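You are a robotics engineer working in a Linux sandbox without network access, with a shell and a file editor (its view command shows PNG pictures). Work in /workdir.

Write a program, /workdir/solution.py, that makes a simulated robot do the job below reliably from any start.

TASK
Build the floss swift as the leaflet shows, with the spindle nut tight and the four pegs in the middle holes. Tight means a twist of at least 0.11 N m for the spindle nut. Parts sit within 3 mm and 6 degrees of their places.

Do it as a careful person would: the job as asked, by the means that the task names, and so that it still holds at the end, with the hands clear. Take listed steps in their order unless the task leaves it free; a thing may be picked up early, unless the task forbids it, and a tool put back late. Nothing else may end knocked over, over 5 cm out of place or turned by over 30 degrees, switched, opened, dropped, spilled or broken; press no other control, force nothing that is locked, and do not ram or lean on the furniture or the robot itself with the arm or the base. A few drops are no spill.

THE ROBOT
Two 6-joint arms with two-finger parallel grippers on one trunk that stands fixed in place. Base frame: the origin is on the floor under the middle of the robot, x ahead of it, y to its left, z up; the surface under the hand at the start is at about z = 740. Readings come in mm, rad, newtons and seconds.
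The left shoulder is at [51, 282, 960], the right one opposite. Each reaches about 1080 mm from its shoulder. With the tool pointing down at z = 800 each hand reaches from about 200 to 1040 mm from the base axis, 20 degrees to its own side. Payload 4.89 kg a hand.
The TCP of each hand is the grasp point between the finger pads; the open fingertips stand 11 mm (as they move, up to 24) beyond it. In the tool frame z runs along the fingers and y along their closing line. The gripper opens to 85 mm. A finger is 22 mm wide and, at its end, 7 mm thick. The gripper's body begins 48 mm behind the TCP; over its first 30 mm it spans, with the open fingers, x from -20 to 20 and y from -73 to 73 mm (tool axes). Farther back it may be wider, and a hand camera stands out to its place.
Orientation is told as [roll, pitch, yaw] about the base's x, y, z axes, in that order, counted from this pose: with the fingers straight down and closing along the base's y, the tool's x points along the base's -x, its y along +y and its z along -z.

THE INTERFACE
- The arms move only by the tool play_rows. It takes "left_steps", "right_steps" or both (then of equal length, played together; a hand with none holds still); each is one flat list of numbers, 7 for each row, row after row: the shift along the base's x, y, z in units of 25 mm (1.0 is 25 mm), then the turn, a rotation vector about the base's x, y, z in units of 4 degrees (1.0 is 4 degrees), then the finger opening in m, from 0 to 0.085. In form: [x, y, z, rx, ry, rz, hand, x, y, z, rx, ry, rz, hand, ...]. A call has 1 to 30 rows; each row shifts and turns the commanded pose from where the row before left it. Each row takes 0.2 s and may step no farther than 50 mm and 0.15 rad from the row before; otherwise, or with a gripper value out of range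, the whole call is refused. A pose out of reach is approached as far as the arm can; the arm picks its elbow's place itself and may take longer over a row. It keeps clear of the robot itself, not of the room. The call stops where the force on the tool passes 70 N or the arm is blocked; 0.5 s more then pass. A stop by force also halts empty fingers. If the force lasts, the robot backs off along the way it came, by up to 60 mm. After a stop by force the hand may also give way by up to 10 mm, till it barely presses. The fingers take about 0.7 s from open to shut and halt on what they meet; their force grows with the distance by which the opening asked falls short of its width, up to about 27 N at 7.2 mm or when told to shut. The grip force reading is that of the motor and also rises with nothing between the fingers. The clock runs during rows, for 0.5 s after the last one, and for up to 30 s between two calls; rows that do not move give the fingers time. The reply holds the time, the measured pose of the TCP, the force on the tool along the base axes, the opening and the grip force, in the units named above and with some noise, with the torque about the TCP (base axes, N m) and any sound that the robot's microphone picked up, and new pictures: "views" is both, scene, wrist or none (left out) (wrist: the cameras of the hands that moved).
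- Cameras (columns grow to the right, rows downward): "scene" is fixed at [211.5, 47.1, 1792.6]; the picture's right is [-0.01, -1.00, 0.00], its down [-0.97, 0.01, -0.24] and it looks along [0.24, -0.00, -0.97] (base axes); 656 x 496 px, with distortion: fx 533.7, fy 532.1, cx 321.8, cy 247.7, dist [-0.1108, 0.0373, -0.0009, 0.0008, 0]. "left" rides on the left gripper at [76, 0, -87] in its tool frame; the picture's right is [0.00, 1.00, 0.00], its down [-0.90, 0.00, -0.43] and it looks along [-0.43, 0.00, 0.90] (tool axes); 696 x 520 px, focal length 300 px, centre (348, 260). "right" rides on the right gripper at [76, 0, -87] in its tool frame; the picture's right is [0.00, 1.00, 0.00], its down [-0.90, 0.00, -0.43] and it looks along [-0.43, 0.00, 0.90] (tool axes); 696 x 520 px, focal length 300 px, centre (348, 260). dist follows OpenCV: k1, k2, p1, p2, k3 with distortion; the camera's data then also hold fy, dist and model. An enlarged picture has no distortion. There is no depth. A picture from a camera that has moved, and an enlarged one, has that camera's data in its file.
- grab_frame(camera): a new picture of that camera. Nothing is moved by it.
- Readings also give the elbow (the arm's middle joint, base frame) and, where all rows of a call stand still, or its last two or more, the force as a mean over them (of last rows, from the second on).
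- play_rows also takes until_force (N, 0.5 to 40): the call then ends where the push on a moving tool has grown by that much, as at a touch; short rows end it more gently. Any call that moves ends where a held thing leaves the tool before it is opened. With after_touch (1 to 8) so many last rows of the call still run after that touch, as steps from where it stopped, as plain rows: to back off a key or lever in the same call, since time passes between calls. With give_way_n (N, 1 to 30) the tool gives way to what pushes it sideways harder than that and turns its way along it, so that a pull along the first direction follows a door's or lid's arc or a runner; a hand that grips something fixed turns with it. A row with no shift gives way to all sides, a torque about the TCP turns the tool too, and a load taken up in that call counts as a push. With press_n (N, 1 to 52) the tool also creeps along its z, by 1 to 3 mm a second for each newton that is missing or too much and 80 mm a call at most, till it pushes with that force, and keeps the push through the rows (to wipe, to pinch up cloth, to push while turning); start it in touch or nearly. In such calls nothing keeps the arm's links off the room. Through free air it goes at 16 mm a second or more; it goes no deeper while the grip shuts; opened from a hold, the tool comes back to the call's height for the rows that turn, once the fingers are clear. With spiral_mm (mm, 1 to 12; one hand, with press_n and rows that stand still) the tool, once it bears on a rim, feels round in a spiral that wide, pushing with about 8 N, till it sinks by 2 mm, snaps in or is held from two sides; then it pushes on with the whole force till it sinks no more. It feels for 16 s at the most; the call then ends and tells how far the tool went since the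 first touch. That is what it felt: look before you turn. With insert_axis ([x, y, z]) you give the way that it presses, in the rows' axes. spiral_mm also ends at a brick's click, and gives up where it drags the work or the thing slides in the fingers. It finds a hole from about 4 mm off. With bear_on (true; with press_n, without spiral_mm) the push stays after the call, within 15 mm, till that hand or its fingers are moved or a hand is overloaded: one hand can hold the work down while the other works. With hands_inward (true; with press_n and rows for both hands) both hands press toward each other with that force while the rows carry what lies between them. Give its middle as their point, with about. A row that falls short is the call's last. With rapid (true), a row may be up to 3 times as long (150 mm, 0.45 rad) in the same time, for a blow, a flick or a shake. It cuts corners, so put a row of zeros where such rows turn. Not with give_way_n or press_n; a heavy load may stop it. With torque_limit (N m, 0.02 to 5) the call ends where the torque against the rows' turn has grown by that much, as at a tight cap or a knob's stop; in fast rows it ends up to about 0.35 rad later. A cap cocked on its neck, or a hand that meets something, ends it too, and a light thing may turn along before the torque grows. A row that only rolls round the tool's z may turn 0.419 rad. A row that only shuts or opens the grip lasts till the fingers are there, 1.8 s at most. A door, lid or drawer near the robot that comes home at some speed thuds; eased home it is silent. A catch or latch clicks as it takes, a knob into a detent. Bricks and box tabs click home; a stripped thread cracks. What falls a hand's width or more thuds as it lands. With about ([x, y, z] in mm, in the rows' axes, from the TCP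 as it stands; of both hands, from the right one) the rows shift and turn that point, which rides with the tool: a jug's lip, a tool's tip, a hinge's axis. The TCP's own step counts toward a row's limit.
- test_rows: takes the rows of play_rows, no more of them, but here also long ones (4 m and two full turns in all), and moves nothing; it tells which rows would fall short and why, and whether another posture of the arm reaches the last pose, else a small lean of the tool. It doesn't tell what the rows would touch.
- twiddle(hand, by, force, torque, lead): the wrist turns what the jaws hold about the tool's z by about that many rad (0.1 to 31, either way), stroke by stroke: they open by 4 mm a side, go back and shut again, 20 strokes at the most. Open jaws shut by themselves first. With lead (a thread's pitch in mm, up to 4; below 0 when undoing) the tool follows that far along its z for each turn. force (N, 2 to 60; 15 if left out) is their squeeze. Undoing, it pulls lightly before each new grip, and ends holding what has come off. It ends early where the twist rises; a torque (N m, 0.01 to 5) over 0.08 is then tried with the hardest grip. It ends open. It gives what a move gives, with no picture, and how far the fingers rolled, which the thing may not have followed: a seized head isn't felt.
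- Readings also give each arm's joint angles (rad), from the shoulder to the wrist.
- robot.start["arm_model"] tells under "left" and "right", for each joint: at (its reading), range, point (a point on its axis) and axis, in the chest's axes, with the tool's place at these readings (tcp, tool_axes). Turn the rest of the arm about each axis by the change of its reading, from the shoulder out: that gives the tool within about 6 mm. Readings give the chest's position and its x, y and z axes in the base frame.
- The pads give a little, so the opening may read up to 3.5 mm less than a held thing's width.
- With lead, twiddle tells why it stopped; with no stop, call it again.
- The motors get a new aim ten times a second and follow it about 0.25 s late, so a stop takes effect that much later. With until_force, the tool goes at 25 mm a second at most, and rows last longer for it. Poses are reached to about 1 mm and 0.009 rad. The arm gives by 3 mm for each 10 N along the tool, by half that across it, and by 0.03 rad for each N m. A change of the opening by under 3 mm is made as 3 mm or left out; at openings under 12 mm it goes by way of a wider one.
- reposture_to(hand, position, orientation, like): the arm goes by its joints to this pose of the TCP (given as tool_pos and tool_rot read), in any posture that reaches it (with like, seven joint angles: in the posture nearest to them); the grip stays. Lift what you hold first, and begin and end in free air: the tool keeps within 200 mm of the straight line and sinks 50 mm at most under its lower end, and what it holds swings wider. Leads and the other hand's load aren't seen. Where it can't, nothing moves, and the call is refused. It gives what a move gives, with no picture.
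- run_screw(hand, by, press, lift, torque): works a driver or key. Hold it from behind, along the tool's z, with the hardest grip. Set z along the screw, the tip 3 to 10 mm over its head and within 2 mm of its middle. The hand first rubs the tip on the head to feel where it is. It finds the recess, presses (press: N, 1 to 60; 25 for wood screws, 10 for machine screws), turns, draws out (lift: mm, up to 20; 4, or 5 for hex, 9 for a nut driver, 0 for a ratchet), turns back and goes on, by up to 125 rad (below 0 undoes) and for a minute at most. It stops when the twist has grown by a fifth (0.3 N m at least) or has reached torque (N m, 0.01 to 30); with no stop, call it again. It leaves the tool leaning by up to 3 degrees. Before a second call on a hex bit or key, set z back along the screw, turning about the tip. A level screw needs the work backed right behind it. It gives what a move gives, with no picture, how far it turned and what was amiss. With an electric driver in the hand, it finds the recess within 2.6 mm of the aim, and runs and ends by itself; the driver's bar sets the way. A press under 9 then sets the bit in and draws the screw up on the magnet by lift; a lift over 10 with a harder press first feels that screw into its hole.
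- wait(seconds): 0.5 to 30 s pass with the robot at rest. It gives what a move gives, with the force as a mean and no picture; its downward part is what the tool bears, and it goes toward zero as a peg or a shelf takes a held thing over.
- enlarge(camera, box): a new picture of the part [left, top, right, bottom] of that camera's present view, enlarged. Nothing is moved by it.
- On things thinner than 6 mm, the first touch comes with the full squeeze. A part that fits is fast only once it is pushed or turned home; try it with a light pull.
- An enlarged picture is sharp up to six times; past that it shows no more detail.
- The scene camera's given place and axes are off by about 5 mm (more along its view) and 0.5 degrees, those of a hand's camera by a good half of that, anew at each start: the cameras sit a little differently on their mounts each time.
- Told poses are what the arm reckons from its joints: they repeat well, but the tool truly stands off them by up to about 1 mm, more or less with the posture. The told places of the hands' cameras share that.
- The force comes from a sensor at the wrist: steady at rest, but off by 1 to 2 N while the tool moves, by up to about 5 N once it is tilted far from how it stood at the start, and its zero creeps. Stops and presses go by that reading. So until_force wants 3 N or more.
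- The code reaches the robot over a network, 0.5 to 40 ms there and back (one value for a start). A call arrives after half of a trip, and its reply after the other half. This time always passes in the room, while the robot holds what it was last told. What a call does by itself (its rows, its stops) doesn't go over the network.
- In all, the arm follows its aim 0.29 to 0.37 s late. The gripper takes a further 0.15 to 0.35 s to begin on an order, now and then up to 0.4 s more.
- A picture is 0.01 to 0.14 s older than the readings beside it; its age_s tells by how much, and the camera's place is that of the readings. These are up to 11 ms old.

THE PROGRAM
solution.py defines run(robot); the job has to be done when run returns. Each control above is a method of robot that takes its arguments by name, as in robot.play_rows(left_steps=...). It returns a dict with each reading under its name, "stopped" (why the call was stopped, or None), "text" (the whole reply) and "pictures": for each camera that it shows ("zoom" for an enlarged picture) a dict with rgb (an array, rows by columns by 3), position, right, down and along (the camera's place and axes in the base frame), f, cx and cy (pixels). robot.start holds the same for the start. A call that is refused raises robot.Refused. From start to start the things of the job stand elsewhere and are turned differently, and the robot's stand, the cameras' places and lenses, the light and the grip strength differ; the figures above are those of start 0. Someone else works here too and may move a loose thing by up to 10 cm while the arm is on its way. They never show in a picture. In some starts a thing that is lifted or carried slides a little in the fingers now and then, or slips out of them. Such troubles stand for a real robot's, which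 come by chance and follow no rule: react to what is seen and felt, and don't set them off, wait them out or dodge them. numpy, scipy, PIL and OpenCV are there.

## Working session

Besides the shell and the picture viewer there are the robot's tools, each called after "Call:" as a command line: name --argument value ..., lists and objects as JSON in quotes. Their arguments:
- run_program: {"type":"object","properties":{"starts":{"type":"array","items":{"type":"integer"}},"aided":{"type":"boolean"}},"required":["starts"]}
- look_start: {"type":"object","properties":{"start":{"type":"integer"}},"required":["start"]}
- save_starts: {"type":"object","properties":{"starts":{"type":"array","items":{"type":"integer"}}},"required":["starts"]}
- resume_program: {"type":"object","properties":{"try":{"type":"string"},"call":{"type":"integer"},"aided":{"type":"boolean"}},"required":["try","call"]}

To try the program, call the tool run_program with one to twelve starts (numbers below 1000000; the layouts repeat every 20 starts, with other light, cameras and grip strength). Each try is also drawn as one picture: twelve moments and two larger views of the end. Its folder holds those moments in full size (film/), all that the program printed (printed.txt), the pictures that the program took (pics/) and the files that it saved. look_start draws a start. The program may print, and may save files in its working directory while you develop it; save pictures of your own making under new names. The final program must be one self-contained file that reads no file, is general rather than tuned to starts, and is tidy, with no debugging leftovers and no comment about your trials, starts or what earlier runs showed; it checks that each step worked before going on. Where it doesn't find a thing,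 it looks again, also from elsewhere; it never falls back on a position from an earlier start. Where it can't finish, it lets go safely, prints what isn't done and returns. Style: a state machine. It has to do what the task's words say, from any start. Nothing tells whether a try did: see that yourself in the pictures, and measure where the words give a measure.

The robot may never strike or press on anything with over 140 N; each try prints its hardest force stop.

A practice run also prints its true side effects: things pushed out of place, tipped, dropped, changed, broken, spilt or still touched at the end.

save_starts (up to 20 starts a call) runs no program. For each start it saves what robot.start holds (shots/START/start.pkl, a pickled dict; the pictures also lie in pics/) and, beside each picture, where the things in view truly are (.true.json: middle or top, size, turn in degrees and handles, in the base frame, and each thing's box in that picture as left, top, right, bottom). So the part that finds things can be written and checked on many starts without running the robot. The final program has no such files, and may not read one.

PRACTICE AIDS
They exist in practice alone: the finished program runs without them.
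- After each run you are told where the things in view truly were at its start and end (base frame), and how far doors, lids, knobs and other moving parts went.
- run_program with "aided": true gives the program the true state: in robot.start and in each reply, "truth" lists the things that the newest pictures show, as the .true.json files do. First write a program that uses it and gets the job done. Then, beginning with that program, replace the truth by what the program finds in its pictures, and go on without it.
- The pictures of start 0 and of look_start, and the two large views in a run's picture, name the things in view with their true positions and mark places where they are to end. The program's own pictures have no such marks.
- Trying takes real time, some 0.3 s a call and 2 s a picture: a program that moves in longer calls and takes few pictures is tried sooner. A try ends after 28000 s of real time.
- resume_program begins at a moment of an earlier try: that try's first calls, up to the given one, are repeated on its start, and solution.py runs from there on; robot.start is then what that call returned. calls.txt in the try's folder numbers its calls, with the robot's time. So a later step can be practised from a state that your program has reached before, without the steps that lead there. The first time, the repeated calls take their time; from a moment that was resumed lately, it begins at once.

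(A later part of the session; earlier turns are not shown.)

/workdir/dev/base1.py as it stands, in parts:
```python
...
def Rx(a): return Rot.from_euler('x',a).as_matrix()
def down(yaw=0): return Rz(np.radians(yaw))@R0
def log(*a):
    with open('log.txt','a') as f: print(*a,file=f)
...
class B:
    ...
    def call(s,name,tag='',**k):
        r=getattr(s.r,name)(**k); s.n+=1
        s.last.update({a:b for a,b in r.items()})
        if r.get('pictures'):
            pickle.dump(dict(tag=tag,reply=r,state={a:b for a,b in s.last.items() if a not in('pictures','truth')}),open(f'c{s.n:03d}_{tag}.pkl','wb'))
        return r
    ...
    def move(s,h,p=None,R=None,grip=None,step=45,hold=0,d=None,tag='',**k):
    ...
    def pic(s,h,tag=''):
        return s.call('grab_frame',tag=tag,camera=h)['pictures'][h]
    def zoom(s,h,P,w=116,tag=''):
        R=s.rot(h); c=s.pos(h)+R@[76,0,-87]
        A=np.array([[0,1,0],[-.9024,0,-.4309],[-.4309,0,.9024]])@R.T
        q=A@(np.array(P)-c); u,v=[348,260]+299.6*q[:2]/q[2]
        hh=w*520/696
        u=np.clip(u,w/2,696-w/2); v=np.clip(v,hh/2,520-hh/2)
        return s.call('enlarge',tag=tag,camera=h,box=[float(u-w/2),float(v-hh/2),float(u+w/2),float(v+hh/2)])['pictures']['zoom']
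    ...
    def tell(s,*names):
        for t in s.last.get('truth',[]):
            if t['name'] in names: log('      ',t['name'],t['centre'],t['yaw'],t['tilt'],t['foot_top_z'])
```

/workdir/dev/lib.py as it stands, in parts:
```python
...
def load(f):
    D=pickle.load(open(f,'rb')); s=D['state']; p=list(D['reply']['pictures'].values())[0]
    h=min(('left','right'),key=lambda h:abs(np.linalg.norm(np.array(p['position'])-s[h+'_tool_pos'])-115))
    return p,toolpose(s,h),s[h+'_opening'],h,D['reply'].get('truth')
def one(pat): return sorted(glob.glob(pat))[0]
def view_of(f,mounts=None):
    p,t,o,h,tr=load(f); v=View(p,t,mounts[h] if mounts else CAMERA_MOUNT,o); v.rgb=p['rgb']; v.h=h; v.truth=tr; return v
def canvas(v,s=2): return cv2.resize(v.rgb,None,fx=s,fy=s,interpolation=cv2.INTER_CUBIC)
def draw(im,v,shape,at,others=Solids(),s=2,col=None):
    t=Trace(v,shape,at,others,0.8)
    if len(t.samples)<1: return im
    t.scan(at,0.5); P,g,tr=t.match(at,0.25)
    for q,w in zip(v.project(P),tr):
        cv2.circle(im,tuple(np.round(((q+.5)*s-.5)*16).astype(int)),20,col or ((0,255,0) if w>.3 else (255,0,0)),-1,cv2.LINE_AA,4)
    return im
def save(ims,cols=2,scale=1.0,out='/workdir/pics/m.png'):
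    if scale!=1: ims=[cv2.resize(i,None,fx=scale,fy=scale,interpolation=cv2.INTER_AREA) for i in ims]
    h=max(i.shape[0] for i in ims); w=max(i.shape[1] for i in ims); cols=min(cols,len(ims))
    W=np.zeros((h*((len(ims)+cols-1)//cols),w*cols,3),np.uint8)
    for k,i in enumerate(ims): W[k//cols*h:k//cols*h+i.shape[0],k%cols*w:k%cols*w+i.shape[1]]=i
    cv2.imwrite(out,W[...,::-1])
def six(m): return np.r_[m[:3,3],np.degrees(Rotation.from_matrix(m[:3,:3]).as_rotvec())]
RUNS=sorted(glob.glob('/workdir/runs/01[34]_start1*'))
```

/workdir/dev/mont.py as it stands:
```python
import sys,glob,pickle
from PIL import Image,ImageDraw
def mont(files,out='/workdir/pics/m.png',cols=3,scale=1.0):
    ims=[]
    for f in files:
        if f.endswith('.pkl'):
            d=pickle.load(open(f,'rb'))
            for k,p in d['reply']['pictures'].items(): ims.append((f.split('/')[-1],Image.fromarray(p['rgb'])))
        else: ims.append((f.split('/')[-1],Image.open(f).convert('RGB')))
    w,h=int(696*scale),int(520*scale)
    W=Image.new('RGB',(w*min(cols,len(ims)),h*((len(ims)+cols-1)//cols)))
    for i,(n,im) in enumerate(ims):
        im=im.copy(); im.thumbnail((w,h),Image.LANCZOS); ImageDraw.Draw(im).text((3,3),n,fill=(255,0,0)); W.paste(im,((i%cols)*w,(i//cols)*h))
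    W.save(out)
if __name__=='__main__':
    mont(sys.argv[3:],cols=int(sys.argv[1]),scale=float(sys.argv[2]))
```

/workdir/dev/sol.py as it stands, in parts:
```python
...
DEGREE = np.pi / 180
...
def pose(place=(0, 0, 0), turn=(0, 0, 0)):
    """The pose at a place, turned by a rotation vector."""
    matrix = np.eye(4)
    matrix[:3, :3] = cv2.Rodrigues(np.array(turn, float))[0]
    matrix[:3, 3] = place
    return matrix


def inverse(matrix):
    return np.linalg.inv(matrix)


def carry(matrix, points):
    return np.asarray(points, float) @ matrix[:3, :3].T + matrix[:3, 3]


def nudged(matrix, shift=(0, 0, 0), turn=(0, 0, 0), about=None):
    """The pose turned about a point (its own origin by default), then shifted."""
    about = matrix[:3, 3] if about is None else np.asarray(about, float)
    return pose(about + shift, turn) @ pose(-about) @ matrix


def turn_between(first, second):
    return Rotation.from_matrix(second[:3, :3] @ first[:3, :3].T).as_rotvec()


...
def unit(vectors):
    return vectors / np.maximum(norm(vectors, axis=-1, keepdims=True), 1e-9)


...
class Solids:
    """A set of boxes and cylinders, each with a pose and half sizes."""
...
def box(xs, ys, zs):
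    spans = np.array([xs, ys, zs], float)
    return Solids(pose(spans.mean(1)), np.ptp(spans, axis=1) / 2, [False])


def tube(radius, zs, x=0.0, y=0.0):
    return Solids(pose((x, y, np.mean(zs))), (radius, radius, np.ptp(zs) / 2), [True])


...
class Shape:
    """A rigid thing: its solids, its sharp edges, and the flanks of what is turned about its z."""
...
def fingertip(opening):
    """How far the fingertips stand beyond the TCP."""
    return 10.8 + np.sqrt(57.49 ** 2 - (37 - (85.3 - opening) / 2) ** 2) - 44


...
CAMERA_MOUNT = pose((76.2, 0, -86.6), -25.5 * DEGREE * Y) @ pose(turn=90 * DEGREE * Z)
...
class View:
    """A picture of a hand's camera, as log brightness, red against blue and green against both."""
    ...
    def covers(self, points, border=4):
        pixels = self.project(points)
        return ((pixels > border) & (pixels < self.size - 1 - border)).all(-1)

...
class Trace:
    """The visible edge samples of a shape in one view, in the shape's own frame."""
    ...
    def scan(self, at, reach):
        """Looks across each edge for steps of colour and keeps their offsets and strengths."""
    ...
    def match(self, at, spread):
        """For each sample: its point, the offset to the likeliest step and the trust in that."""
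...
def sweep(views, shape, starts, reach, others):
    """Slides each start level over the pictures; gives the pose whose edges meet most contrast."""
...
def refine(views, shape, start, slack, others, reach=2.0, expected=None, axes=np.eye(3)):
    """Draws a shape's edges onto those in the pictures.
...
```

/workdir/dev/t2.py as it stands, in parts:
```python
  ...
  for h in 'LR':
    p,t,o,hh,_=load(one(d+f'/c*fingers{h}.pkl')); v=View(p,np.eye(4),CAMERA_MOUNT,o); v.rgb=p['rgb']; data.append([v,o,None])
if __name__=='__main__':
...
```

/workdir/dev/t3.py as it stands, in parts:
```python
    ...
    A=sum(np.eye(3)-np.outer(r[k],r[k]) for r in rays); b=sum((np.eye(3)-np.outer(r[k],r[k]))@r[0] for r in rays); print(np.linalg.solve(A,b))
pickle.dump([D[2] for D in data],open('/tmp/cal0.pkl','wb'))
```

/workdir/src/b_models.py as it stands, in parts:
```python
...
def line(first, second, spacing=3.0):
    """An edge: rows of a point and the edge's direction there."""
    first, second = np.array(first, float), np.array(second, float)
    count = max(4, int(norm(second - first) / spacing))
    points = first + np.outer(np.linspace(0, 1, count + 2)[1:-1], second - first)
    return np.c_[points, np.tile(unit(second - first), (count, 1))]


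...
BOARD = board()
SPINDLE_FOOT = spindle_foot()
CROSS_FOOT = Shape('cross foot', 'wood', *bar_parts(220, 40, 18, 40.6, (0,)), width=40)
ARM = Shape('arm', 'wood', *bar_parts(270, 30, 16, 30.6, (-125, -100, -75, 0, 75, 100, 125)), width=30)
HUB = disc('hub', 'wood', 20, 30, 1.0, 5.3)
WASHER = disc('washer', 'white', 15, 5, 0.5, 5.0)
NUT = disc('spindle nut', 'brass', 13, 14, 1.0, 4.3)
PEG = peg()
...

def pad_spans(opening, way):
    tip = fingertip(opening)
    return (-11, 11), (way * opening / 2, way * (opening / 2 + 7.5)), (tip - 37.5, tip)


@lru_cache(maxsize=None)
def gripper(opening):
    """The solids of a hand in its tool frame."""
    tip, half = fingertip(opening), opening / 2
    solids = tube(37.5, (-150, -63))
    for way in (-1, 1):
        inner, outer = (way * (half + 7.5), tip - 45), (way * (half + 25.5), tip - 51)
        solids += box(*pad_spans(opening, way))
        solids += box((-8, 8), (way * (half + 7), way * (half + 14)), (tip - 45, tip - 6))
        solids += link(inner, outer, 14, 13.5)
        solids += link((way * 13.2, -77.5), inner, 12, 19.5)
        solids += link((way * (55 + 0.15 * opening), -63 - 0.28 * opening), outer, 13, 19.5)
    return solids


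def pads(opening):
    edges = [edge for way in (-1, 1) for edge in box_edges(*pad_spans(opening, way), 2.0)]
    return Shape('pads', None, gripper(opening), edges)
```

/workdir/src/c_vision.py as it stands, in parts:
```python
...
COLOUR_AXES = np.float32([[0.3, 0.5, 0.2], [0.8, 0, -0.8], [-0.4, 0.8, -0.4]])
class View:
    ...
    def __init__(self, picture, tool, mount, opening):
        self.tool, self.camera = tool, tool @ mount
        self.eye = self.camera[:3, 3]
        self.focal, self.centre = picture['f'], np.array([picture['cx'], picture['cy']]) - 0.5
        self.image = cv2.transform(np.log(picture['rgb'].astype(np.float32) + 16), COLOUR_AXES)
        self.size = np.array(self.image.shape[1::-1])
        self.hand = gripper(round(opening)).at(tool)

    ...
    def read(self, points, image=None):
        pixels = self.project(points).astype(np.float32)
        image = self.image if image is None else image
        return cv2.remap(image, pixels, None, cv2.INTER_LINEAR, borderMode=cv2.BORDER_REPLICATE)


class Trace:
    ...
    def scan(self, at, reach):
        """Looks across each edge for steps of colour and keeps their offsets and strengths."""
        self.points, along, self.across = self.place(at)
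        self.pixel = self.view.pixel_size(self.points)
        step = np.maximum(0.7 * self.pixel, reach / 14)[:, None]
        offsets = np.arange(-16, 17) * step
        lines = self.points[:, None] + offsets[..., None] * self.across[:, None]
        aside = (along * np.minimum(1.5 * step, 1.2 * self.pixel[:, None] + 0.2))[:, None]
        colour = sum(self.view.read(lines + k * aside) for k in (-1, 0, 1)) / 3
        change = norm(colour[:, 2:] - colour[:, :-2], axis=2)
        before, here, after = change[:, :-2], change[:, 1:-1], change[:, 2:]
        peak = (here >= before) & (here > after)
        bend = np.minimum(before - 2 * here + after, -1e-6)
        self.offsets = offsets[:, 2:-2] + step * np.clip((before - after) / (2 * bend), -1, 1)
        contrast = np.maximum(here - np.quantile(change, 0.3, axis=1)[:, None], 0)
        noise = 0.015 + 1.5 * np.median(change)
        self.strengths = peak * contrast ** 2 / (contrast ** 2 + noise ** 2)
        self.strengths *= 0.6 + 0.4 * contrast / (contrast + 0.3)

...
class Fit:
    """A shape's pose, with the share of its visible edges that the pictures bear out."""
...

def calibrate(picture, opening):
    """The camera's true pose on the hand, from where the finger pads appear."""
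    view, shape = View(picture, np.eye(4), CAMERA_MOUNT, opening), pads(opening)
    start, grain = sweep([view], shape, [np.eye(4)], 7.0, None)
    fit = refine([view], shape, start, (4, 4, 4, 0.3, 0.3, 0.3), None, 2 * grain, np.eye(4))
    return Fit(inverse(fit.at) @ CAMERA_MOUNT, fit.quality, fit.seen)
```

```bash
cd /workdir/dev; cat > t4.py <<'E'
from lib import *
from scipy.optimize import least_squares
names='a r s t L g xb zb y1 y2 vx vz sx'.split()
P0=np.array([11,5.5,1.3,7.4,37.5,0,11,-49,8.8,18.5,10.5,-51.,0])
def edges(p,w):
    a,r,s,t,L,g,xb,zb,y1,y2,vx,vz,sx=p
    tip=fingertip(w); E=[]
    def ln(A,B,n):
        A,B=np.array(A,float),np.array(B,float); return np.c_[A+np.outer(np.linspace(0,1,n+2)[1:-1],B-A),np.tile(unit(B-A),(n,1))]
    for way in(-1,1):
        y=way*(w/2+g)
        th=np.radians(33)
        E+=[ln((-a,y,tip-L+3),(-a,y,tip-r),14),ln((-a+r,y,tip),(a-r,y,tip),8),ln((a,y+way*s,tip-L+8),(a,y+way*s,tip-r),12),ln((a,y+way*t,tip-L+12),(a,y+way*t,tip-r),10),
            ln((a-r+r*np.cos(th),y,tip-r+r*np.sin(th)),(a-r+r*np.cos(th),y+way*t,tip-r+r*np.sin(th)),8),ln((a,y+way*s,tip-L),(a,y+way*(t-2),tip-L),6)]
        an=np.radians([15,30,45,60,75]); E.append(np.c_[-a+r-r*np.cos(an),y+0*an,tip-r+r*np.sin(an),np.sin(an),0*an,np.cos(an)])
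        E+=[ln((xb,way*y1,zb),(xb,way*y2,zb),10),ln((vx,0,vz),(xb,way*y1,zb),10),ln((xb,way*y2,zb),(xb+sx,way*y2,zb-3),5)]
    return E
def shape(p,w): return Shape('x',None,tube(1,(-300,-299)),edges(p,w))
data=[]
for d in RUNS:
  for h in 'LR':
    p,t,o,hh,_=load(one(d+f'/c*fingers{h}.pkl')); v=View(p,np.eye(4),CAMERA_MOUNT,o); v.rgb=p['rgb']; data.append([v,o,None])
c0=pickle.load(open('/tmp/cal0.pkl','rb'))
P=P0.copy()
for D,c in zip(data,c0): D[2]=c
for it in range(5):
    obs=[]; Q=[]
    for D in data:
        v,o,at=D; sh=shape(P,o); best=None
        for dz in((0,2,4,-2) if it<3 else (0,)):
            st=nudged(at,(0,0,dz))
            if it<3: st,_=sweep([v],sh,[st],4,None)
            f=refine([v],sh,st,(4,4,4,.25,.25,.25),None,1.2 if it<3 else .6,np.eye(4))
            if best is None or f.quality>best.quality: best=f
        at=D[2]=best.at; Q.append(best.quality)
        t=Trace(v,sh,at,None,0); t.samples=np.concatenate(edges(P,o)); t.scan(at,1.0); pts,g,tr=t.match(at,.6 if it<2 else .25)
        tr=tr*v.covers(pts)
        obs.append((unit(pts+g[:,None]*t.across-v.eye),tr,t.pixel))
    def res(x):
        p=x[:len(P0)]; out=[(p-P0)/3]
        for k,(D,(ray,tr,px)) in enumerate(zip(data,obs)):
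            q=x[len(P0)+6*k:][:6]; at=pose(q[:3],q[3:]*DEGREE); S=np.concatenate(edges(p,D[1]))
            pts=carry(at,S[:,:3]); n=unit(np.cross(S[:,3:]@at[:3,:3].T,ray))
            out+=[((pts-D[0].eye)*n).sum(1)/px*np.sqrt(tr)/.5,q[3:]/.2]
        return np.concatenate(out)
    x0=np.r_[P,np.concatenate([six(D[2]) for D in data])]
    n=len(res(x0)); m=(n-len(P0))//len(data); sp=np.zeros((n,len(x0)),bool); sp[:,:len(P0)]=1
    for k in range(len(data)): sp[len(P0)+m*k:len(P0)+m*(k+1),len(P0)+6*k:len(P0)+6*k+6]=1
    r=least_squares(res,x0,jac_sparsity=sp,loss='soft_l1',max_nfev=12,x_scale='jac')
    P=r.x[:len(P0)]; q=r.x[len(P0):].reshape(-1,6)
    for D,qq in zip(data,q): D[2]=pose(qq[:3],qq[3:]*DEGREE)
    print(it,dict(zip(names,np.round(P,2).tolist())),'q',np.round([np.min(Q),np.mean(Q)],2),'rms',np.sqrt(np.mean(r.fun**2)).round(2))
    e=np.array([six(inverse(D[2])@CAMERA_MOUNT@inverse(CAMERA_MOUNT)) for D in data]); c=np.array([(inverse(D[2])@CAMERA_MOUNT)[:3,3] for D in data])
    print('  mean',c.mean(0),e[:,3:].mean(0),'std',c.std(0),e[:,3:].std(0))
pickle.dump((P,[inverse(D[2])@CAMERA_MOUNT for D in data]),open('/tmp/cal1.pkl','wb'))
ims=[]
for k in(0,37):
    v,o,at=data[k]; ims.append(draw(canvas(v),v,shape(P,o),at,None))
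save(ims,1,.8)
E
time python3 t4.py
```

```text
0 {'a': 10.97, 'r': 5.27, 's': 1.39, 't': 6.56, 'L': 37.39, 'g': -0.06, 'xb': 10.9, 'zb': -48.97, 'y1': 7.84, 'y2': 18.42, 'vx': 10.57, 'vz': -50.85, 'sx': 0.5} q [0.64 0.83] rms 1.69
  mean [ 76.02  -0.13 -87.52] [-0.02  0.01 -0.  ] std [1.86 1.67 2.98] [0.21 0.24 0.23]
1 {'a': 10.94, 'r': 5.11, 's': 1.43, 't': 6.51, 'L': 37.34, 'g': -0.05, 'xb': 10.89, 'zb': -48.97, 'y1': 7.76, 'y2': 18.33, 'vx': 10.56, 'vz': -50.85, 'sx': 0.92} q [0.9  0.92] rms 1.04
  mean [ 76.01  -0.16 -87.51] [-0.01  0.04 -0.02] std [1.89 1.64 3.1 ] [0.2  0.24 0.17]
2 {'a': 1.96, 'r': 0.88, 's': 0.27, 't': 1.18, 'L': 6.68, 'g': -34.95, 'xb': 2.01, 'zb': 0.08, 'y1': 1.39, 'y2': 3.26, 'vx': 1.98, 'vz': -0.27, 'sx': 1.14} q [0.9  0.93] rms 0.42
  mean [13.67 -0.02 -6.81] [ 0.    0.02 -0.01] std [0.38 0.3  0.56] [0.15 0.42 0.13]
3 {'a': -0.1, 'r': -0.06, 's': -0.01, 't': -0.06, 'L': -0.36, 'g': -42.99, 'xb': 0.11, 'zb': 11.3, 'y1': -0.1, 'y2': -0.21, 'vx': 0.05, 'vz': 11.35, 'sx': 2.83} q [0.74 0.77] rms 1.33
  mean [-0.72  0.   11.78] [-0.   -0.07 -0.01] std [0.05 0.02 0.05] [0.15 0.73 0.1 ]
4 {'a': 11.0, 'r': 5.49, 's': 1.3, 't': 7.4, 'L': 37.5, 'g': -0.0, 'xb': 11.0, 'zb': -49.0, 'y1': 8.8, 'y2': 18.5, 'vx': 10.5, 'vz': -51.0, 'sx': 0.0} q [0. 0.] rms 0.0
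  mean [-0.71  0.   11.78] [-0. -0. -0.] std [0.2  0.04 0.05] [0. 0. 0.]
real	0m26.037s
user	0m25.899s
sys	0m0.235s
```

View /workdir/pics/m.png

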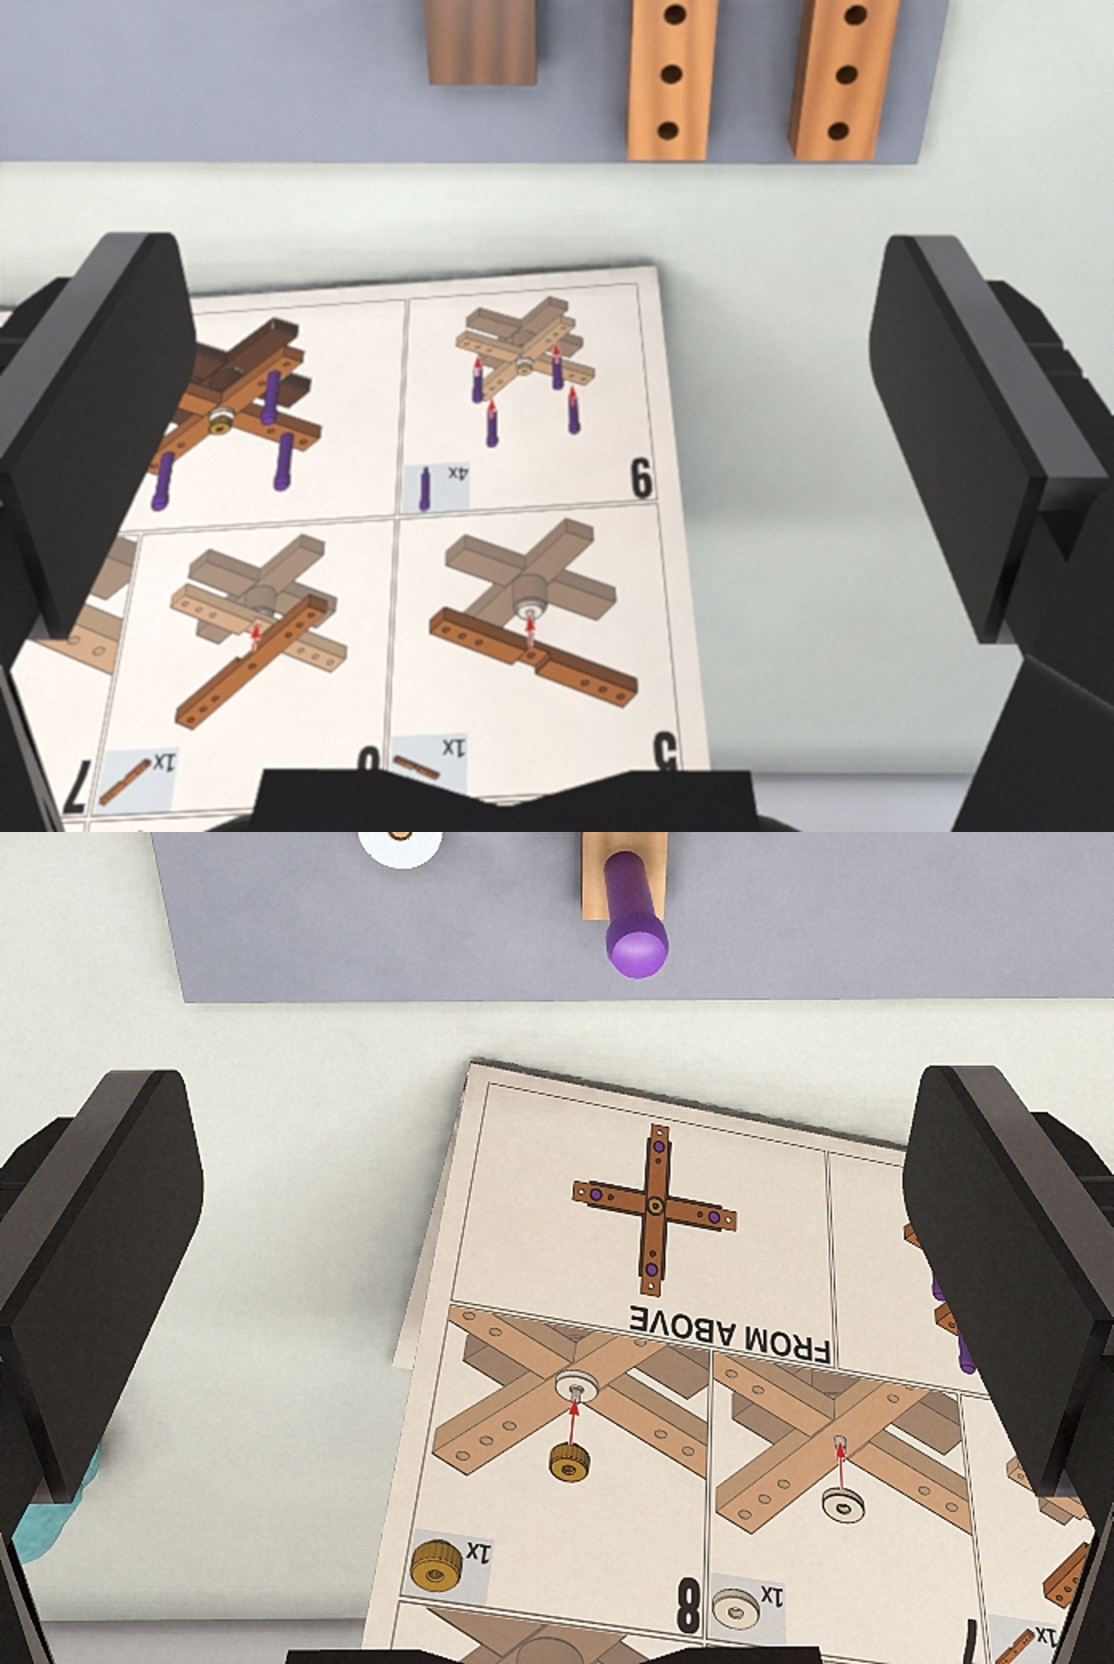

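```bash
cd /workdir/dev; sed -i 's|out=\[(p-P0)/3\]|out=[(p-P0)/3]; p=p.copy(); p[5]=0|' t4.py; time python3 t4.py; python3 - <<'E'
import pickle,numpy as np
P,M=pickle.load(open('/tmp/cal1.pkl','rb')); print(np.round([m[:3,3] for m in M],1).T)
E
```

```text
0 {'a': 10.94, 'r': 5.05, 's': 1.45, 't': 6.64, 'L': 37.33, 'g': 0.0, 'xb': 10.84, 'zb': -48.96, 'y1': 7.86, 'y2': 18.46, 'vx': 10.48, 'vz': -50.84, 'sx': 0.62} q [0.64 0.83] rms 1.69
  mean [ 76.17  -0.13 -87.65] [-0.01  0.02 -0.  ] std [1.88 1.68 2.99] [0.21 0.25 0.23]
1 {'a': 10.93, 'r': 5.0, 's': 1.46, 't': 6.56, 'L': 37.35, 'g': 0.0, 'xb': 10.76, 'zb': -48.94, 'y1': 7.79, 'y2': 18.36, 'vx': 10.43, 'vz': -50.84, 'sx': 1.04} q [0.9  0.92] rms 1.05
  mean [ 76.1   -0.15 -87.65] [-0.    0.06 -0.02] std [1.9  1.65 3.12] [0.2  0.25 0.17]
2 {'a': 10.93, 'r': 4.98, 's': 1.47, 't': 6.56, 'L': 37.34, 'g': 0.0, 'xb': 10.28, 'zb': -48.65, 'y1': 7.85, 'y2': 18.48, 'vx': 10.07, 'vz': -50.64, 'sx': 1.06} q [0.9  0.93] rms 0.53
  mean [ 76.1   -0.16 -87.65] [-0.01  0.05 -0.02] std [1.89 1.68 3.15] [0.2  0.25 0.17]
3 {'a': 10.93, 'r': 4.98, 's': 1.47, 't': 6.56, 'L': 37.34, 'g': 0.0, 'xb': 10.17, 'zb': -48.59, 'y1': 7.86, 'y2': 18.5, 'vx': 10.02, 'vz': -50.61, 'sx': 1.1} q [0.9  0.93] rms 0.53
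  mean [ 76.11  -0.15 -87.65] [-0.    0.05 -0.02] std [1.89 1.66 3.16] [0.2  0.25 0.17]
4 {'a': 10.93, 'r': 4.98, 's': 1.47, 't': 6.56, 'L': 37.34, 'g': 0.0, 'xb': 10.16, 'zb': -48.58, 'y1': 7.87, 'y2': 18.49, 'vx': 10.03, 'vz': -50.61, 'sx': 1.1} q [0.9  0.93] rms 0.53
  mean [ 76.11  -0.15 -87.65] [-0.    0.05 -0.02] std [1.89 1.66 3.16] [0.2  0.25 0.17]
[[ 76.2  76.5  77.9  76.7  76.4  76.9  72.8  74.7  75.5  74.9  76.1  79.6
   76.4  73.5  72.6  77.7  74.9  76.8  78.8  77.1  77.3  77.4  79.5  79.
   73.5  79.4  75.4  75.9  74.9  75.8  77.5  76.1  75.7  79.2  73.6  76.1
   75.   73.6  73.   74.5]
 [  3.    1.5  -4.3   1.1   0.4   0.6   2.3  -1.1  -1.8   0.3  -1.5  -3.6
   -0.5  -0.4   0.1  -0.1  -3.5   0.7  -1.4   0.2  -2.9  -0.7   2.3  -1.
    1.3   0.6  -1.9   1.2   0.5  -0.8   2.7  -1.5  -0.8  -0.   -0.4   1.
    2.2   0.3   0.3   0.2]
 [-83.9 -89.6 -91.2 -90.6 -88.8 -85.1 -85.9 -85.5 -87.8 -83.5 -84.5 -87.4
  -92.6 -83.9 -82.7 -88.8 -88.3 -88.5 -88.5 -85.3 -92.4 -85.9 -93.5 -89.8
  -88.1 -93.3 -93.8 -84.7 -87.8 -91.3 -89.6 -87.6 -85.2 -88.  -89.1 -84.
  -87.  -80.1 -86.7 -85.6]]
real	0m26.156s
user	0m26.050s
sys	0m0.275s
```

```bash
cd /workdir; python3 - <<'E'
import re
s=open('src/b_models.py').read()
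i=s.index('def pad_spans'); j=s.index('@lru_cache')
s=s[:i]+s[j:]
s=s.replace("        solids += box(*pad_spans(opening, way))\n","        solids += box((-11, 11), (way * half, way * (half + 7)), (tip - 37.4, tip))\n")
i=s.index('def pads(')
s=s[:i]+'''def hand_marks(opening):
    """The edges of the finger pads and of the palm that a hand's own camera sees."""
    tip, edges = fingertip(opening), []
    for way in (-1, 1):
        face, rubber, back = way * (opening / 2 + np.array([0, 1.47, 6.56]))
        edges += [line(*ends, spacing) for *ends, spacing in (
            ((-10.93, face, tip - 34), (-10.93, face, tip - 5), 2),
            ((-6, face, tip), (6, face, tip), 1.5),
            ((10.93, rubber, tip - 29), (10.93, rubber, tip - 5), 2),
            ((10.93, back, tip - 25), (10.93, back, tip - 5), 2),
            ((10.13, face, tip - 2.27), (10.13, back, tip - 2.27), 0.8),
            ((10.93, rubber, tip - 37.34), (10.93, back - 2 * way, tip - 37.34), 0.6),
            ((10.16, way * 7.87, -48.58), (10.16, way * 18.49, -48.58), 1),
            ((10.03, 0, -50.61), (10.16, way * 7.87, -48.58), 0.8),
            ((10.16, way * 18.49, -48.58), (11.26, way * 18.49, -51.58), 0.6))]
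    return Shape('hand', None, tube(37.5, (-150, -140)), edges)


'''
s=s.replace("solids = tube(37.5, (-150, -63))\n","solids = tube(37.5, (-150, -63)) + box((-11, 11), (-19, 19), (-63, -48.6))\n")
open('src/b_models.py','w').write(s)
s=open('src/c_vision.py').read()
i=s.index('def calibrate(')
s=s[:i]+'''def calibrate(picture, opening):
    """The camera's true pose on the hand, from where the pads and the palm appear."""
    view, shape, fits = View(picture, np.eye(4), CAMERA_MOUNT, opening), hand_marks(opening), []
    for depth in np.arange(-10, 11, 2.0):
        start, _ = sweep([view], shape, [pose(depth * Z)], 7.0, None)
        fits.append(refine([view], shape, start, (4, 4, 5, 0.4, 0.4, 0.4), None, 1.5, np.eye(4)))
    fit = max(fits, key=lambda fit: fit.merit)
    return Fit(inverse(fit.at) @ CAMERA_MOUNT, fit.quality, fit.seen)


'''
open('src/c_vision.py','w').write(s)
E
cd dev; cat > t5.py <<'E'
from lib import *
P,M=pickle.load(open('/tmp/cal1.pkl','rb')); out={}; k=0; D=[]
for d in RUNS:
  for h in 'LR':
    p,t,o,hh,_=load(one(d+f'/c*fingers{h}.pkl')); t0=time.time(); c=calibrate(p,o); out.setdefault(d,{})[hh]=c.at
    p2,_,o2,_,_=load(one(d+f'/c*survey{h}.pkl')); c2=calibrate(p2,o2)
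    D.append(np.r_[c.at[:3,3]-M[k][:3,3],c.quality,c2.at[:3,3]-c.at[:3,3],np.degrees(turn_between(c.at,c2.at)),c2.quality]); k+=1
D=np.array(D); print(np.abs(D).max(0),D.min(0),D.mean(0),D.std(0),time.time()-t0,sep='\n')
d='/workdir/runs/003_start0'
out[d]={}
for hh,f in(('left','c013_sp'),('right','c033_fing85')):
    p,t,o,_,_=load(f'{d}/{f}.pkl'); c=calibrate(p,o); out[d][hh]=c.at; print(c.at[:3,3],c.quality)
pickle.dump(out,open('/workdir/dev/mounts.pkl','wb'))
E
python3 t5.py; cat > t6.py <<'E'
from lib import *
M=pickle.load(open('mounts.pkl','rb')); d='/workdir/runs/003_start0'; m=M[d]
FLIP=pose(turn=(np.pi,0,0)); Q=pose(turn=(0,0,np.pi/2))
cases=[('c005_crosshole',CROSS_FOOT,pose((495,295,758))@FLIP),('c008_armhole',ARM,pose((503,365,757))),('c010_armholes',ARM,pose((503,365,757))),
('c014_sptop',SPINDLE_FOOT,pose((500,100,758))@Q),('c018_sptop',SPINDLE_FOOT,pose((500,100,758))@Q),('c021_spside',SPINDLE_FOOT,pose((500,100,758))@Q),
('c027_washer',WASHER,pose((490,-175,760.5))),('c028_hub',HUB,pose((538,-267,764))),('c030_nut',NUT,pose((391,-141,756))),
('c026_washer',PEG,pose((405,-95,790.5))),('c037_fing40',PEG,pose((525,-95,790.5))),('c024_small',BOARD,pose((495,100,749)))]
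ims=[]
for f,sh,at in cases:
    v=view_of(f'{d}/{f}.pkl',m); fit=refine([v],sh,at,(2,2,1,.1,.1,.3),Solids(),2.0)
    print(f,sh.name,fit.at[:3,3]-at[:3,3],np.degrees(turn_between(at,fit.at)),round(fit.quality,2),round(fit.seen))
    ims.append(draw(canvas(v),v,sh,fit.at))
save(ims[:6],3,.48); save(ims[6:],3,.48,'/workdir/pics/m2.png')
E
python3 t6.py
```

```text
[0.11 0.08 0.05 0.95 0.61 0.27 0.15 0.07 0.4  0.14 0.95]
[-0.06 -0.08 -0.03  0.9  -0.61 -0.27 -0.15 -0.07 -0.   -0.14  0.9 ]
[-0.   -0.   -0.    0.92 -0.24 -0.02 -0.   -0.    0.14 -0.01  0.92]
[0.04 0.03 0.02 0.01 0.13 0.1  0.05 0.03 0.08 0.04 0.01]
0.3252756595611572
[ 74.09  -0.41 -87.35] 0.9065679212351427
[ 74.55  -2.   -90.  ] 0.9510839820213368
c005_crosshole cross foot [ 0.25 -0.26 -0.76] [-0.   -0.    0.11] 0.99 40
c008_armhole arm [ 0.13 -0.14 -0.35] [ 0.   -0.01  0.14] 0.96 88
c010_armholes arm [-0.26 -0.45 -0.04] [ 0.   -0.04  0.14] 0.67 90
c014_sptop spindle foot [-0.07 -0.21 -0.44] [0.05 0.14 0.13] 0.84 151
c018_sptop spindle foot [-0.47 -0.23  0.47] [0.   0.14 0.18] 0.93 108
c021_spside spindle foot [-0.11  0.02  0.25] [0.01 0.01 0.  ] 0.86 60
c027_washer washer [0.39 0.07 0.19] [ 0.   -0.01  0.  ] 0.99 79
c028_hub hub [ 0.24 -0.1   0.48] [-0.01 -0.01 -0.  ] 0.99 62
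c030_nut spindle nut [ 0.39 -0.07  0.56] [0.   0.02 0.  ] 0.79 80
c026_washer peg [ 0.32  0.8  -0.81] [-0.   -0.01 -0.  ] 0.67 100
c037_fing40 peg [ 1.06  0.66 -0.55] [-0.02  0.   -0.  ] 0.64 104
c024_small board [-0.15  0.04  0.4 ] [ 0.03 -0.01 -0.03] 0.85 123
```

View /workdir/pics/m.png

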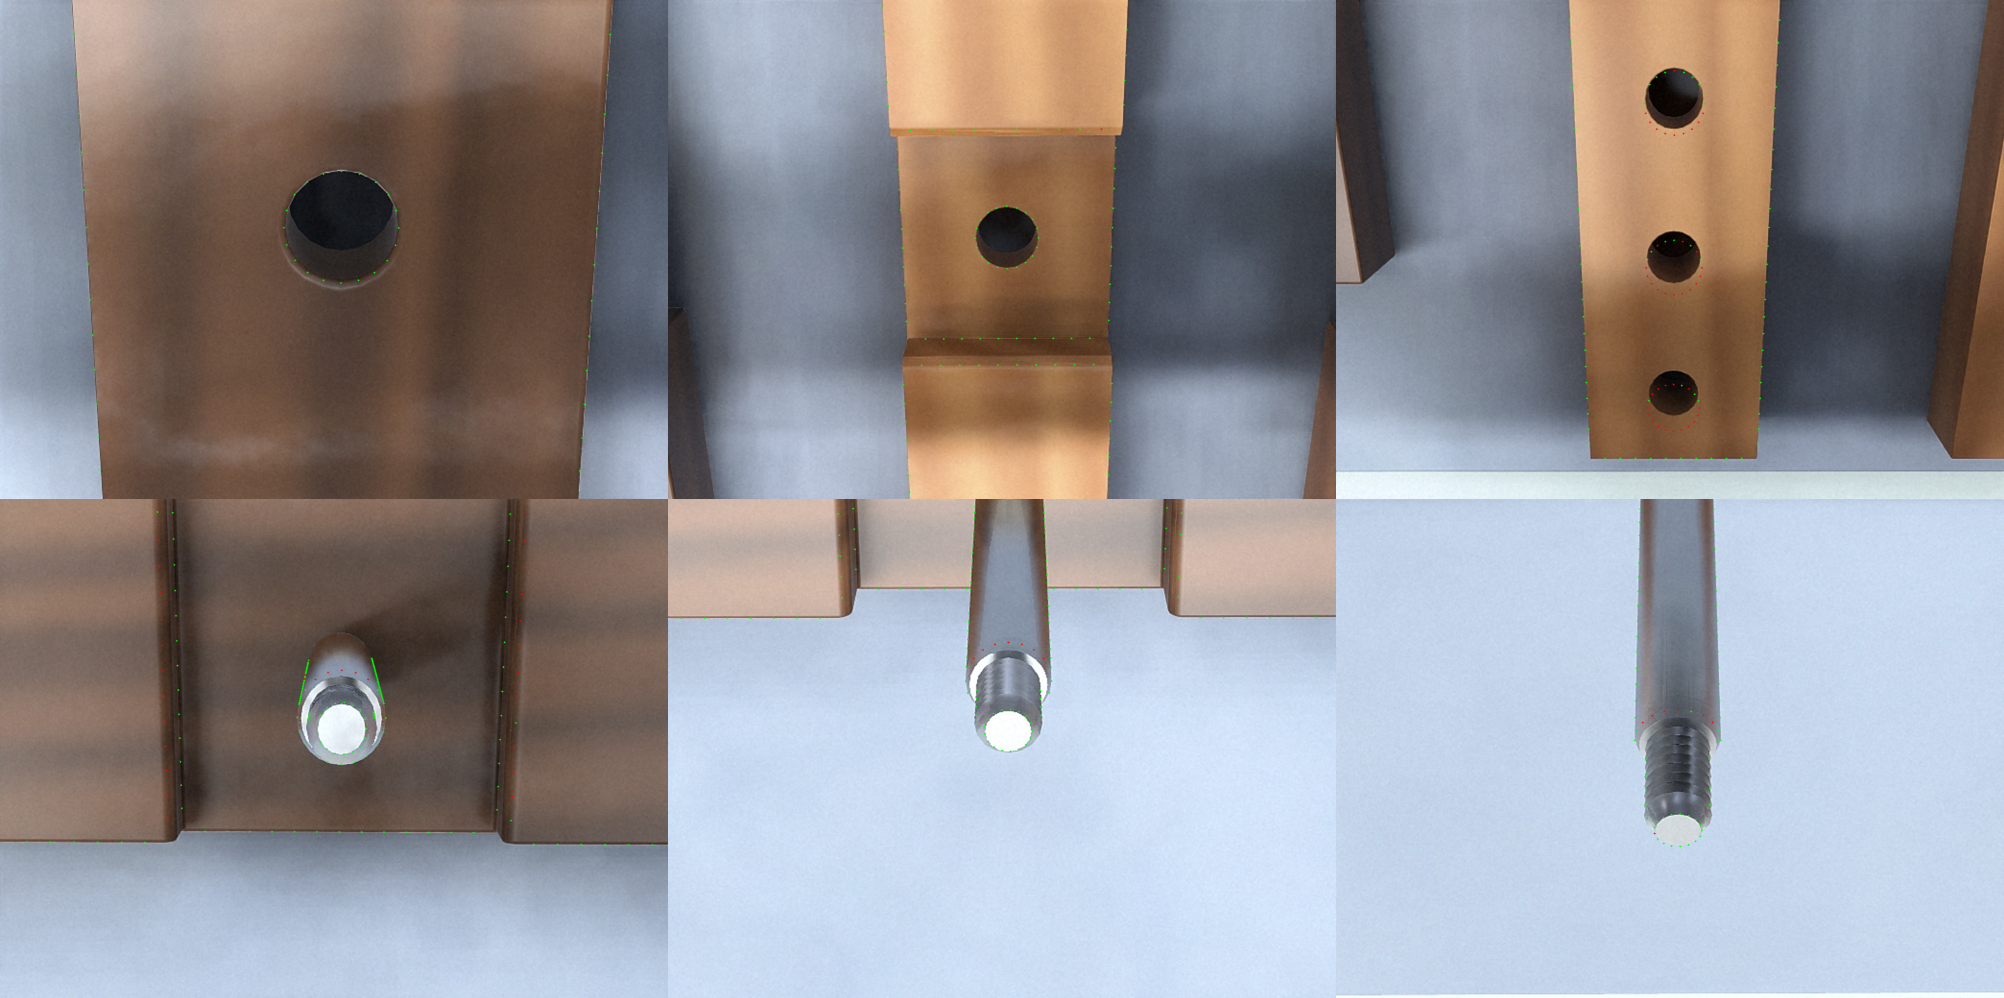

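View /workdir/pics/m2.png

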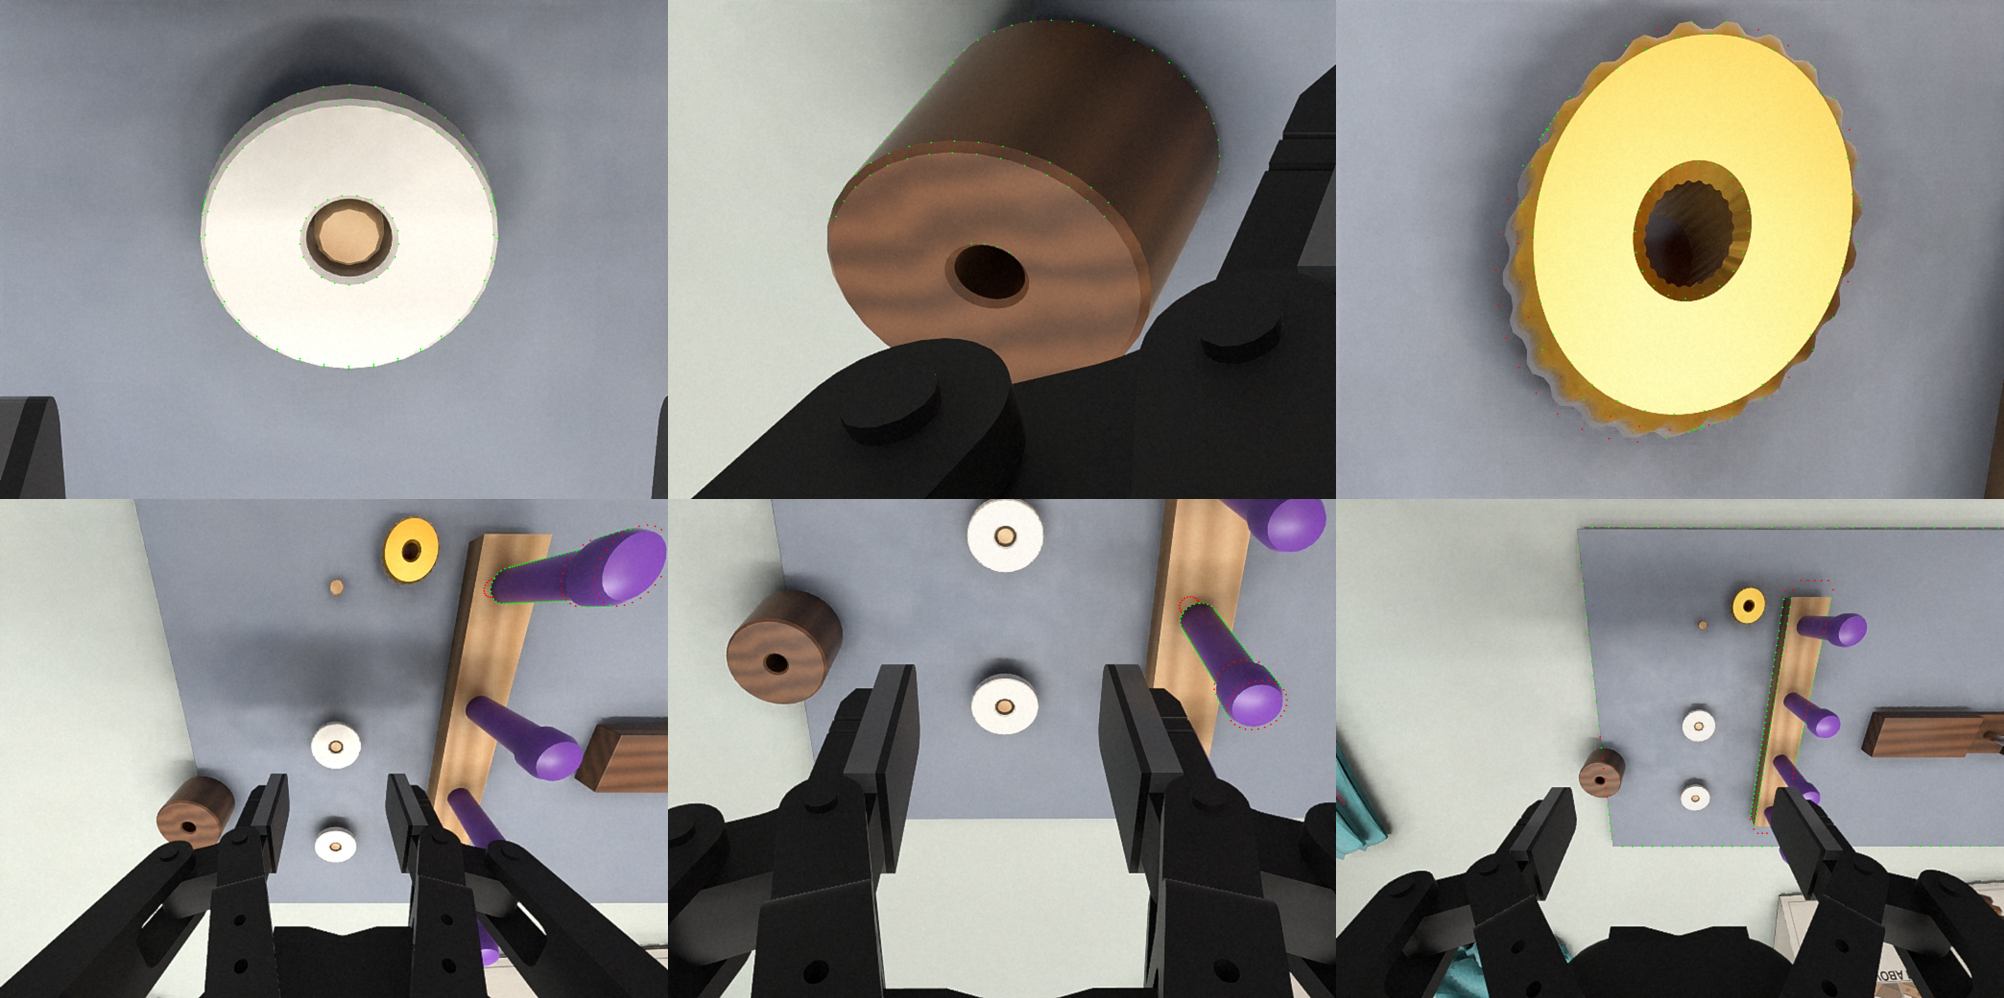

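```bash
cd /workdir; cat > dev/e11.py <<'E'
def run(robot):
    b=B(robot); L,R='left','right'
    b.move(L,[500,300,1050],down(0)); b.move(L,[500,300,900],hold=3); b.call('enlarge',tag='fingersL',camera=L,box=[174,240,522,500])
    b.move(L,[503+100+60,365,830],hold=3); b.zoom(L,[603,365,765],200,'holesA')
    b.move(L,[503+50+76,365,900],hold=3); b.zoom(L,[553,365,765],330,'holesB')
    b.move(L,[503-100+76,365,830],hold=3); b.zoom(L,[403,365,765],230,'holesC')
    b.move(L,[503-100+76,430,830],hold=3); b.zoom(L,[403,430,765],230,'holesD')
    b.move(L,[503+20,430+80,800],hold=3); b.zoom(L,[503,445,757],150,'notchside')
    b.move(L,[500,300,1000]); b.move(L,[500,200,1000],down(-90),hold=3)
    b.move(R,[600,-150,1000]); b.move(R,[465,-95,900],down(0),hold=3); b.call('enlarge',tag='fingersR',camera=R,box=[174,240,522,500])
    b.move(R,grip=36); b.move(R,[465,-95,834]); b.move(R,grip=0,tag='close'); b.move(R,[465,-95,930],step=15,hold=3); b.zoom(R,[465,-95,890],200,'held')
    b.move(R,[465+30,-95,930],step=15,hold=3); b.zoom(R,[465,-95,765],116,'rackhole')
    b.move(R,[500,0,970],down(90),step=15); b.move(R,[500,105,978],Rx(np.radians(45))@down(90),step=15,hold=4)
    b.pic(L,'side'); b.zoom(L,[500,136,947],200,'side'); b.zoom(L,[500,156,927],116,'side'); b.tell('swift peg')
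    b.move(L,[500,300,1000]); b.move(R,[500,0,970],down(90),step=15);  b.move(R,[465,-95,930],down(0),step=15)
    b.move(L,[405+130,-95+150,900],down(0),hold=3); b.zoom(L,[405,-95,805],200,'standing')
E
cat dev/base1.py dev/e11.py > solution.py
python3 - <<'E'
s=open('/workdir/src/c_vision.py').read()
s=s.replace('''        self.image = cv2.transform(np.log(picture['rgb'].astype(np.float32) + 16), COLOUR_AXES)
''','''        rgb = picture['rgb'].astype(np.float32) + 16
        self.plain, self.image = cv2.transform(rgb, COLOUR_AXES), cv2.transform(np.log(rgb), COLOUR_AXES)
''')
s=s.replace('''        colour = sum(self.view.read(lines + k * aside) for k in (-1, 0, 1)) / 3
        change = norm(colour[:, 2:] - colour[:, :-2], axis=2)
''','''        colour = sum(self.view.read(lines + k * aside, self.view.plain) for k in (-1, 0, 1))
        change = norm(colour[:, 2:] - colour[:, :-2], axis=2) / colour[:, 8:-8, :1].mean(1)
''')
open('/workdir/src/c_vision.py','w').write(s)
E
cd dev; python3 t4.py | tail -2; python3 t5.py
```

```text
4 {'a': 10.95, 'r': 4.97, 's': 1.51, 't': 6.56, 'L': 37.39, 'g': 0.0, 'xb': 10.25, 'zb': -48.66, 'y1': 7.86, 'y2': 18.48, 'vx': 10.14, 'vz': -50.71, 'sx': 1.1} q [0.91 0.93] rms 0.47
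  mean [ 76.19  -0.15 -87.72] [-0.    0.04 -0.02] std [1.88 1.66 3.15] [0.2  0.24 0.17]
[0.11 0.11 0.12 0.95 0.47 0.31 0.15 0.09 0.31 0.15 0.95]
[-0.04 -0.11  0.05  0.9  -0.47 -0.31 -0.15 -0.08 -0.04 -0.15  0.89]
[ 0.03  0.    0.08  0.92 -0.16 -0.02 -0.01 -0.    0.09 -0.01  0.92]
[0.03 0.04 0.01 0.01 0.11 0.1  0.05 0.03 0.07 0.04 0.01]
0.3269355297088623
[ 74.15  -0.41 -87.38] 0.9042456636925787
[ 74.64  -1.93 -89.99] 0.9472145491132499
```

Call:
run_program --starts '[0]' --aided true

```text
start 0: the program ran to its end; ended at 47 s after 35 calls; force stops 0; side effects: swift peg2 is still touched; picture: runs/015_start0/film.png
truly, at the start (base frame, mm): cross foot middle [495.0, 295.0, 758.0], turned 0.0 degrees; wooden hub middle [538.0, -267.0, 764.0], turned -32.0 degrees; nylon washer middle [490.0, -175.0, 760.0], turned -90.0 degrees; nylon washer middle [570.0, -175.0, 760.0], turned -90.0 degrees; swift arm middle [503.0, 365.0, 757.0], turned 0.0 degrees; swift arm middle [503.0, 430.0, 757.0], turned 0.0 degrees; swift peg middle [405.0, -95.0, 790.0], turned -90.0 degrees; swift peg middle [465.0, -95.0, 790.0], turned -90.0 degrees; swift peg middle [525.0, -95.0, 790.0], turned -90.0 degrees; swift peg middle [585.0, -95.0, 790.0], turned -90.0 degrees; spindle nut middle [391.0, -141.0, 756.0], turned -129.0 degrees; teal t-shirt middle [915.0, -456.0, 768.0], its own corners (two of the hem, then the upper outer ends) [[852.0, -438.0, 742.0], [881.0, -525.0, 742.0], [911.0, -552.0, 741.0], [871.0, -374.0, 741.0]], the middle of its top edge [1015.0, -477.0, 742.0], 20% lying open; spindle foot middle [500.0, 100.0, 791.0], turned -90.0 degrees; floss swift board middle [495.0, 100.0, 752.0], turned -90.0 degrees; swift leaflet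 middle [819.0, 166.0, 873.0], turned -85.0 degrees; folded teal t-shirt middle [540.0, -625.0, 771.0], turned -89.0 degrees
truly, at the end (base frame, mm): cross foot middle [495.0, 295.0, 758.0], turned 0.0 degrees; wooden hub middle [538.0, -267.0, 764.0], turned -32.0 degrees; nylon washer middle [490.0, -175.0, 760.0], turned -90.0 degrees; nylon washer middle [570.0, -175.0, 760.0], turned -90.0 degrees; swift arm middle [503.0, 365.0, 757.0], turned 0.0 degrees; swift arm middle [503.0, 430.0, 757.0], turned 0.0 degrees; swift peg middle [405.0, -95.0, 790.0], turned -90.0 degrees; swift peg middle [465.0, -95.0, 887.0], turned -90.0 degrees; swift peg middle [525.0, -95.0, 790.0], turned -90.0 degrees; swift peg middle [585.0, -95.0, 790.0], turned -90.0 degrees; spindle nut middle [391.0, -141.0, 756.0], turned -129.0 degrees; spindle foot middle [500.0, 100.0, 791.0], turned -90.0 degrees; floss swift board middle [495.0, 100.0, 752.0], turned -90.0 degrees; swift leaflet middle [819.0, 166.0, 873.0], turned -85.0 degrees
```

```bash
cd /workdir/runs/015_start0; ls *.pkl | tr '\n' ' '; python3 ../../dev/mont.py 3 0.9 c*_holesB.pkl c*_notchside.pkl c*_held.pkl $(ls c*_side.pkl | tail -2) c*_standing.pkl
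```

```text
c003_fingersL.pkl c005_holesA.pkl c007_holesB.pkl c009_holesC.pkl c011_holesD.pkl c013_notchside.pkl c018_fingersR.pkl c023_held.pkl c025_rackhole.pkl c028_side.pkl c029_side.pkl c030_side.pkl c035_standing.pkl 
```

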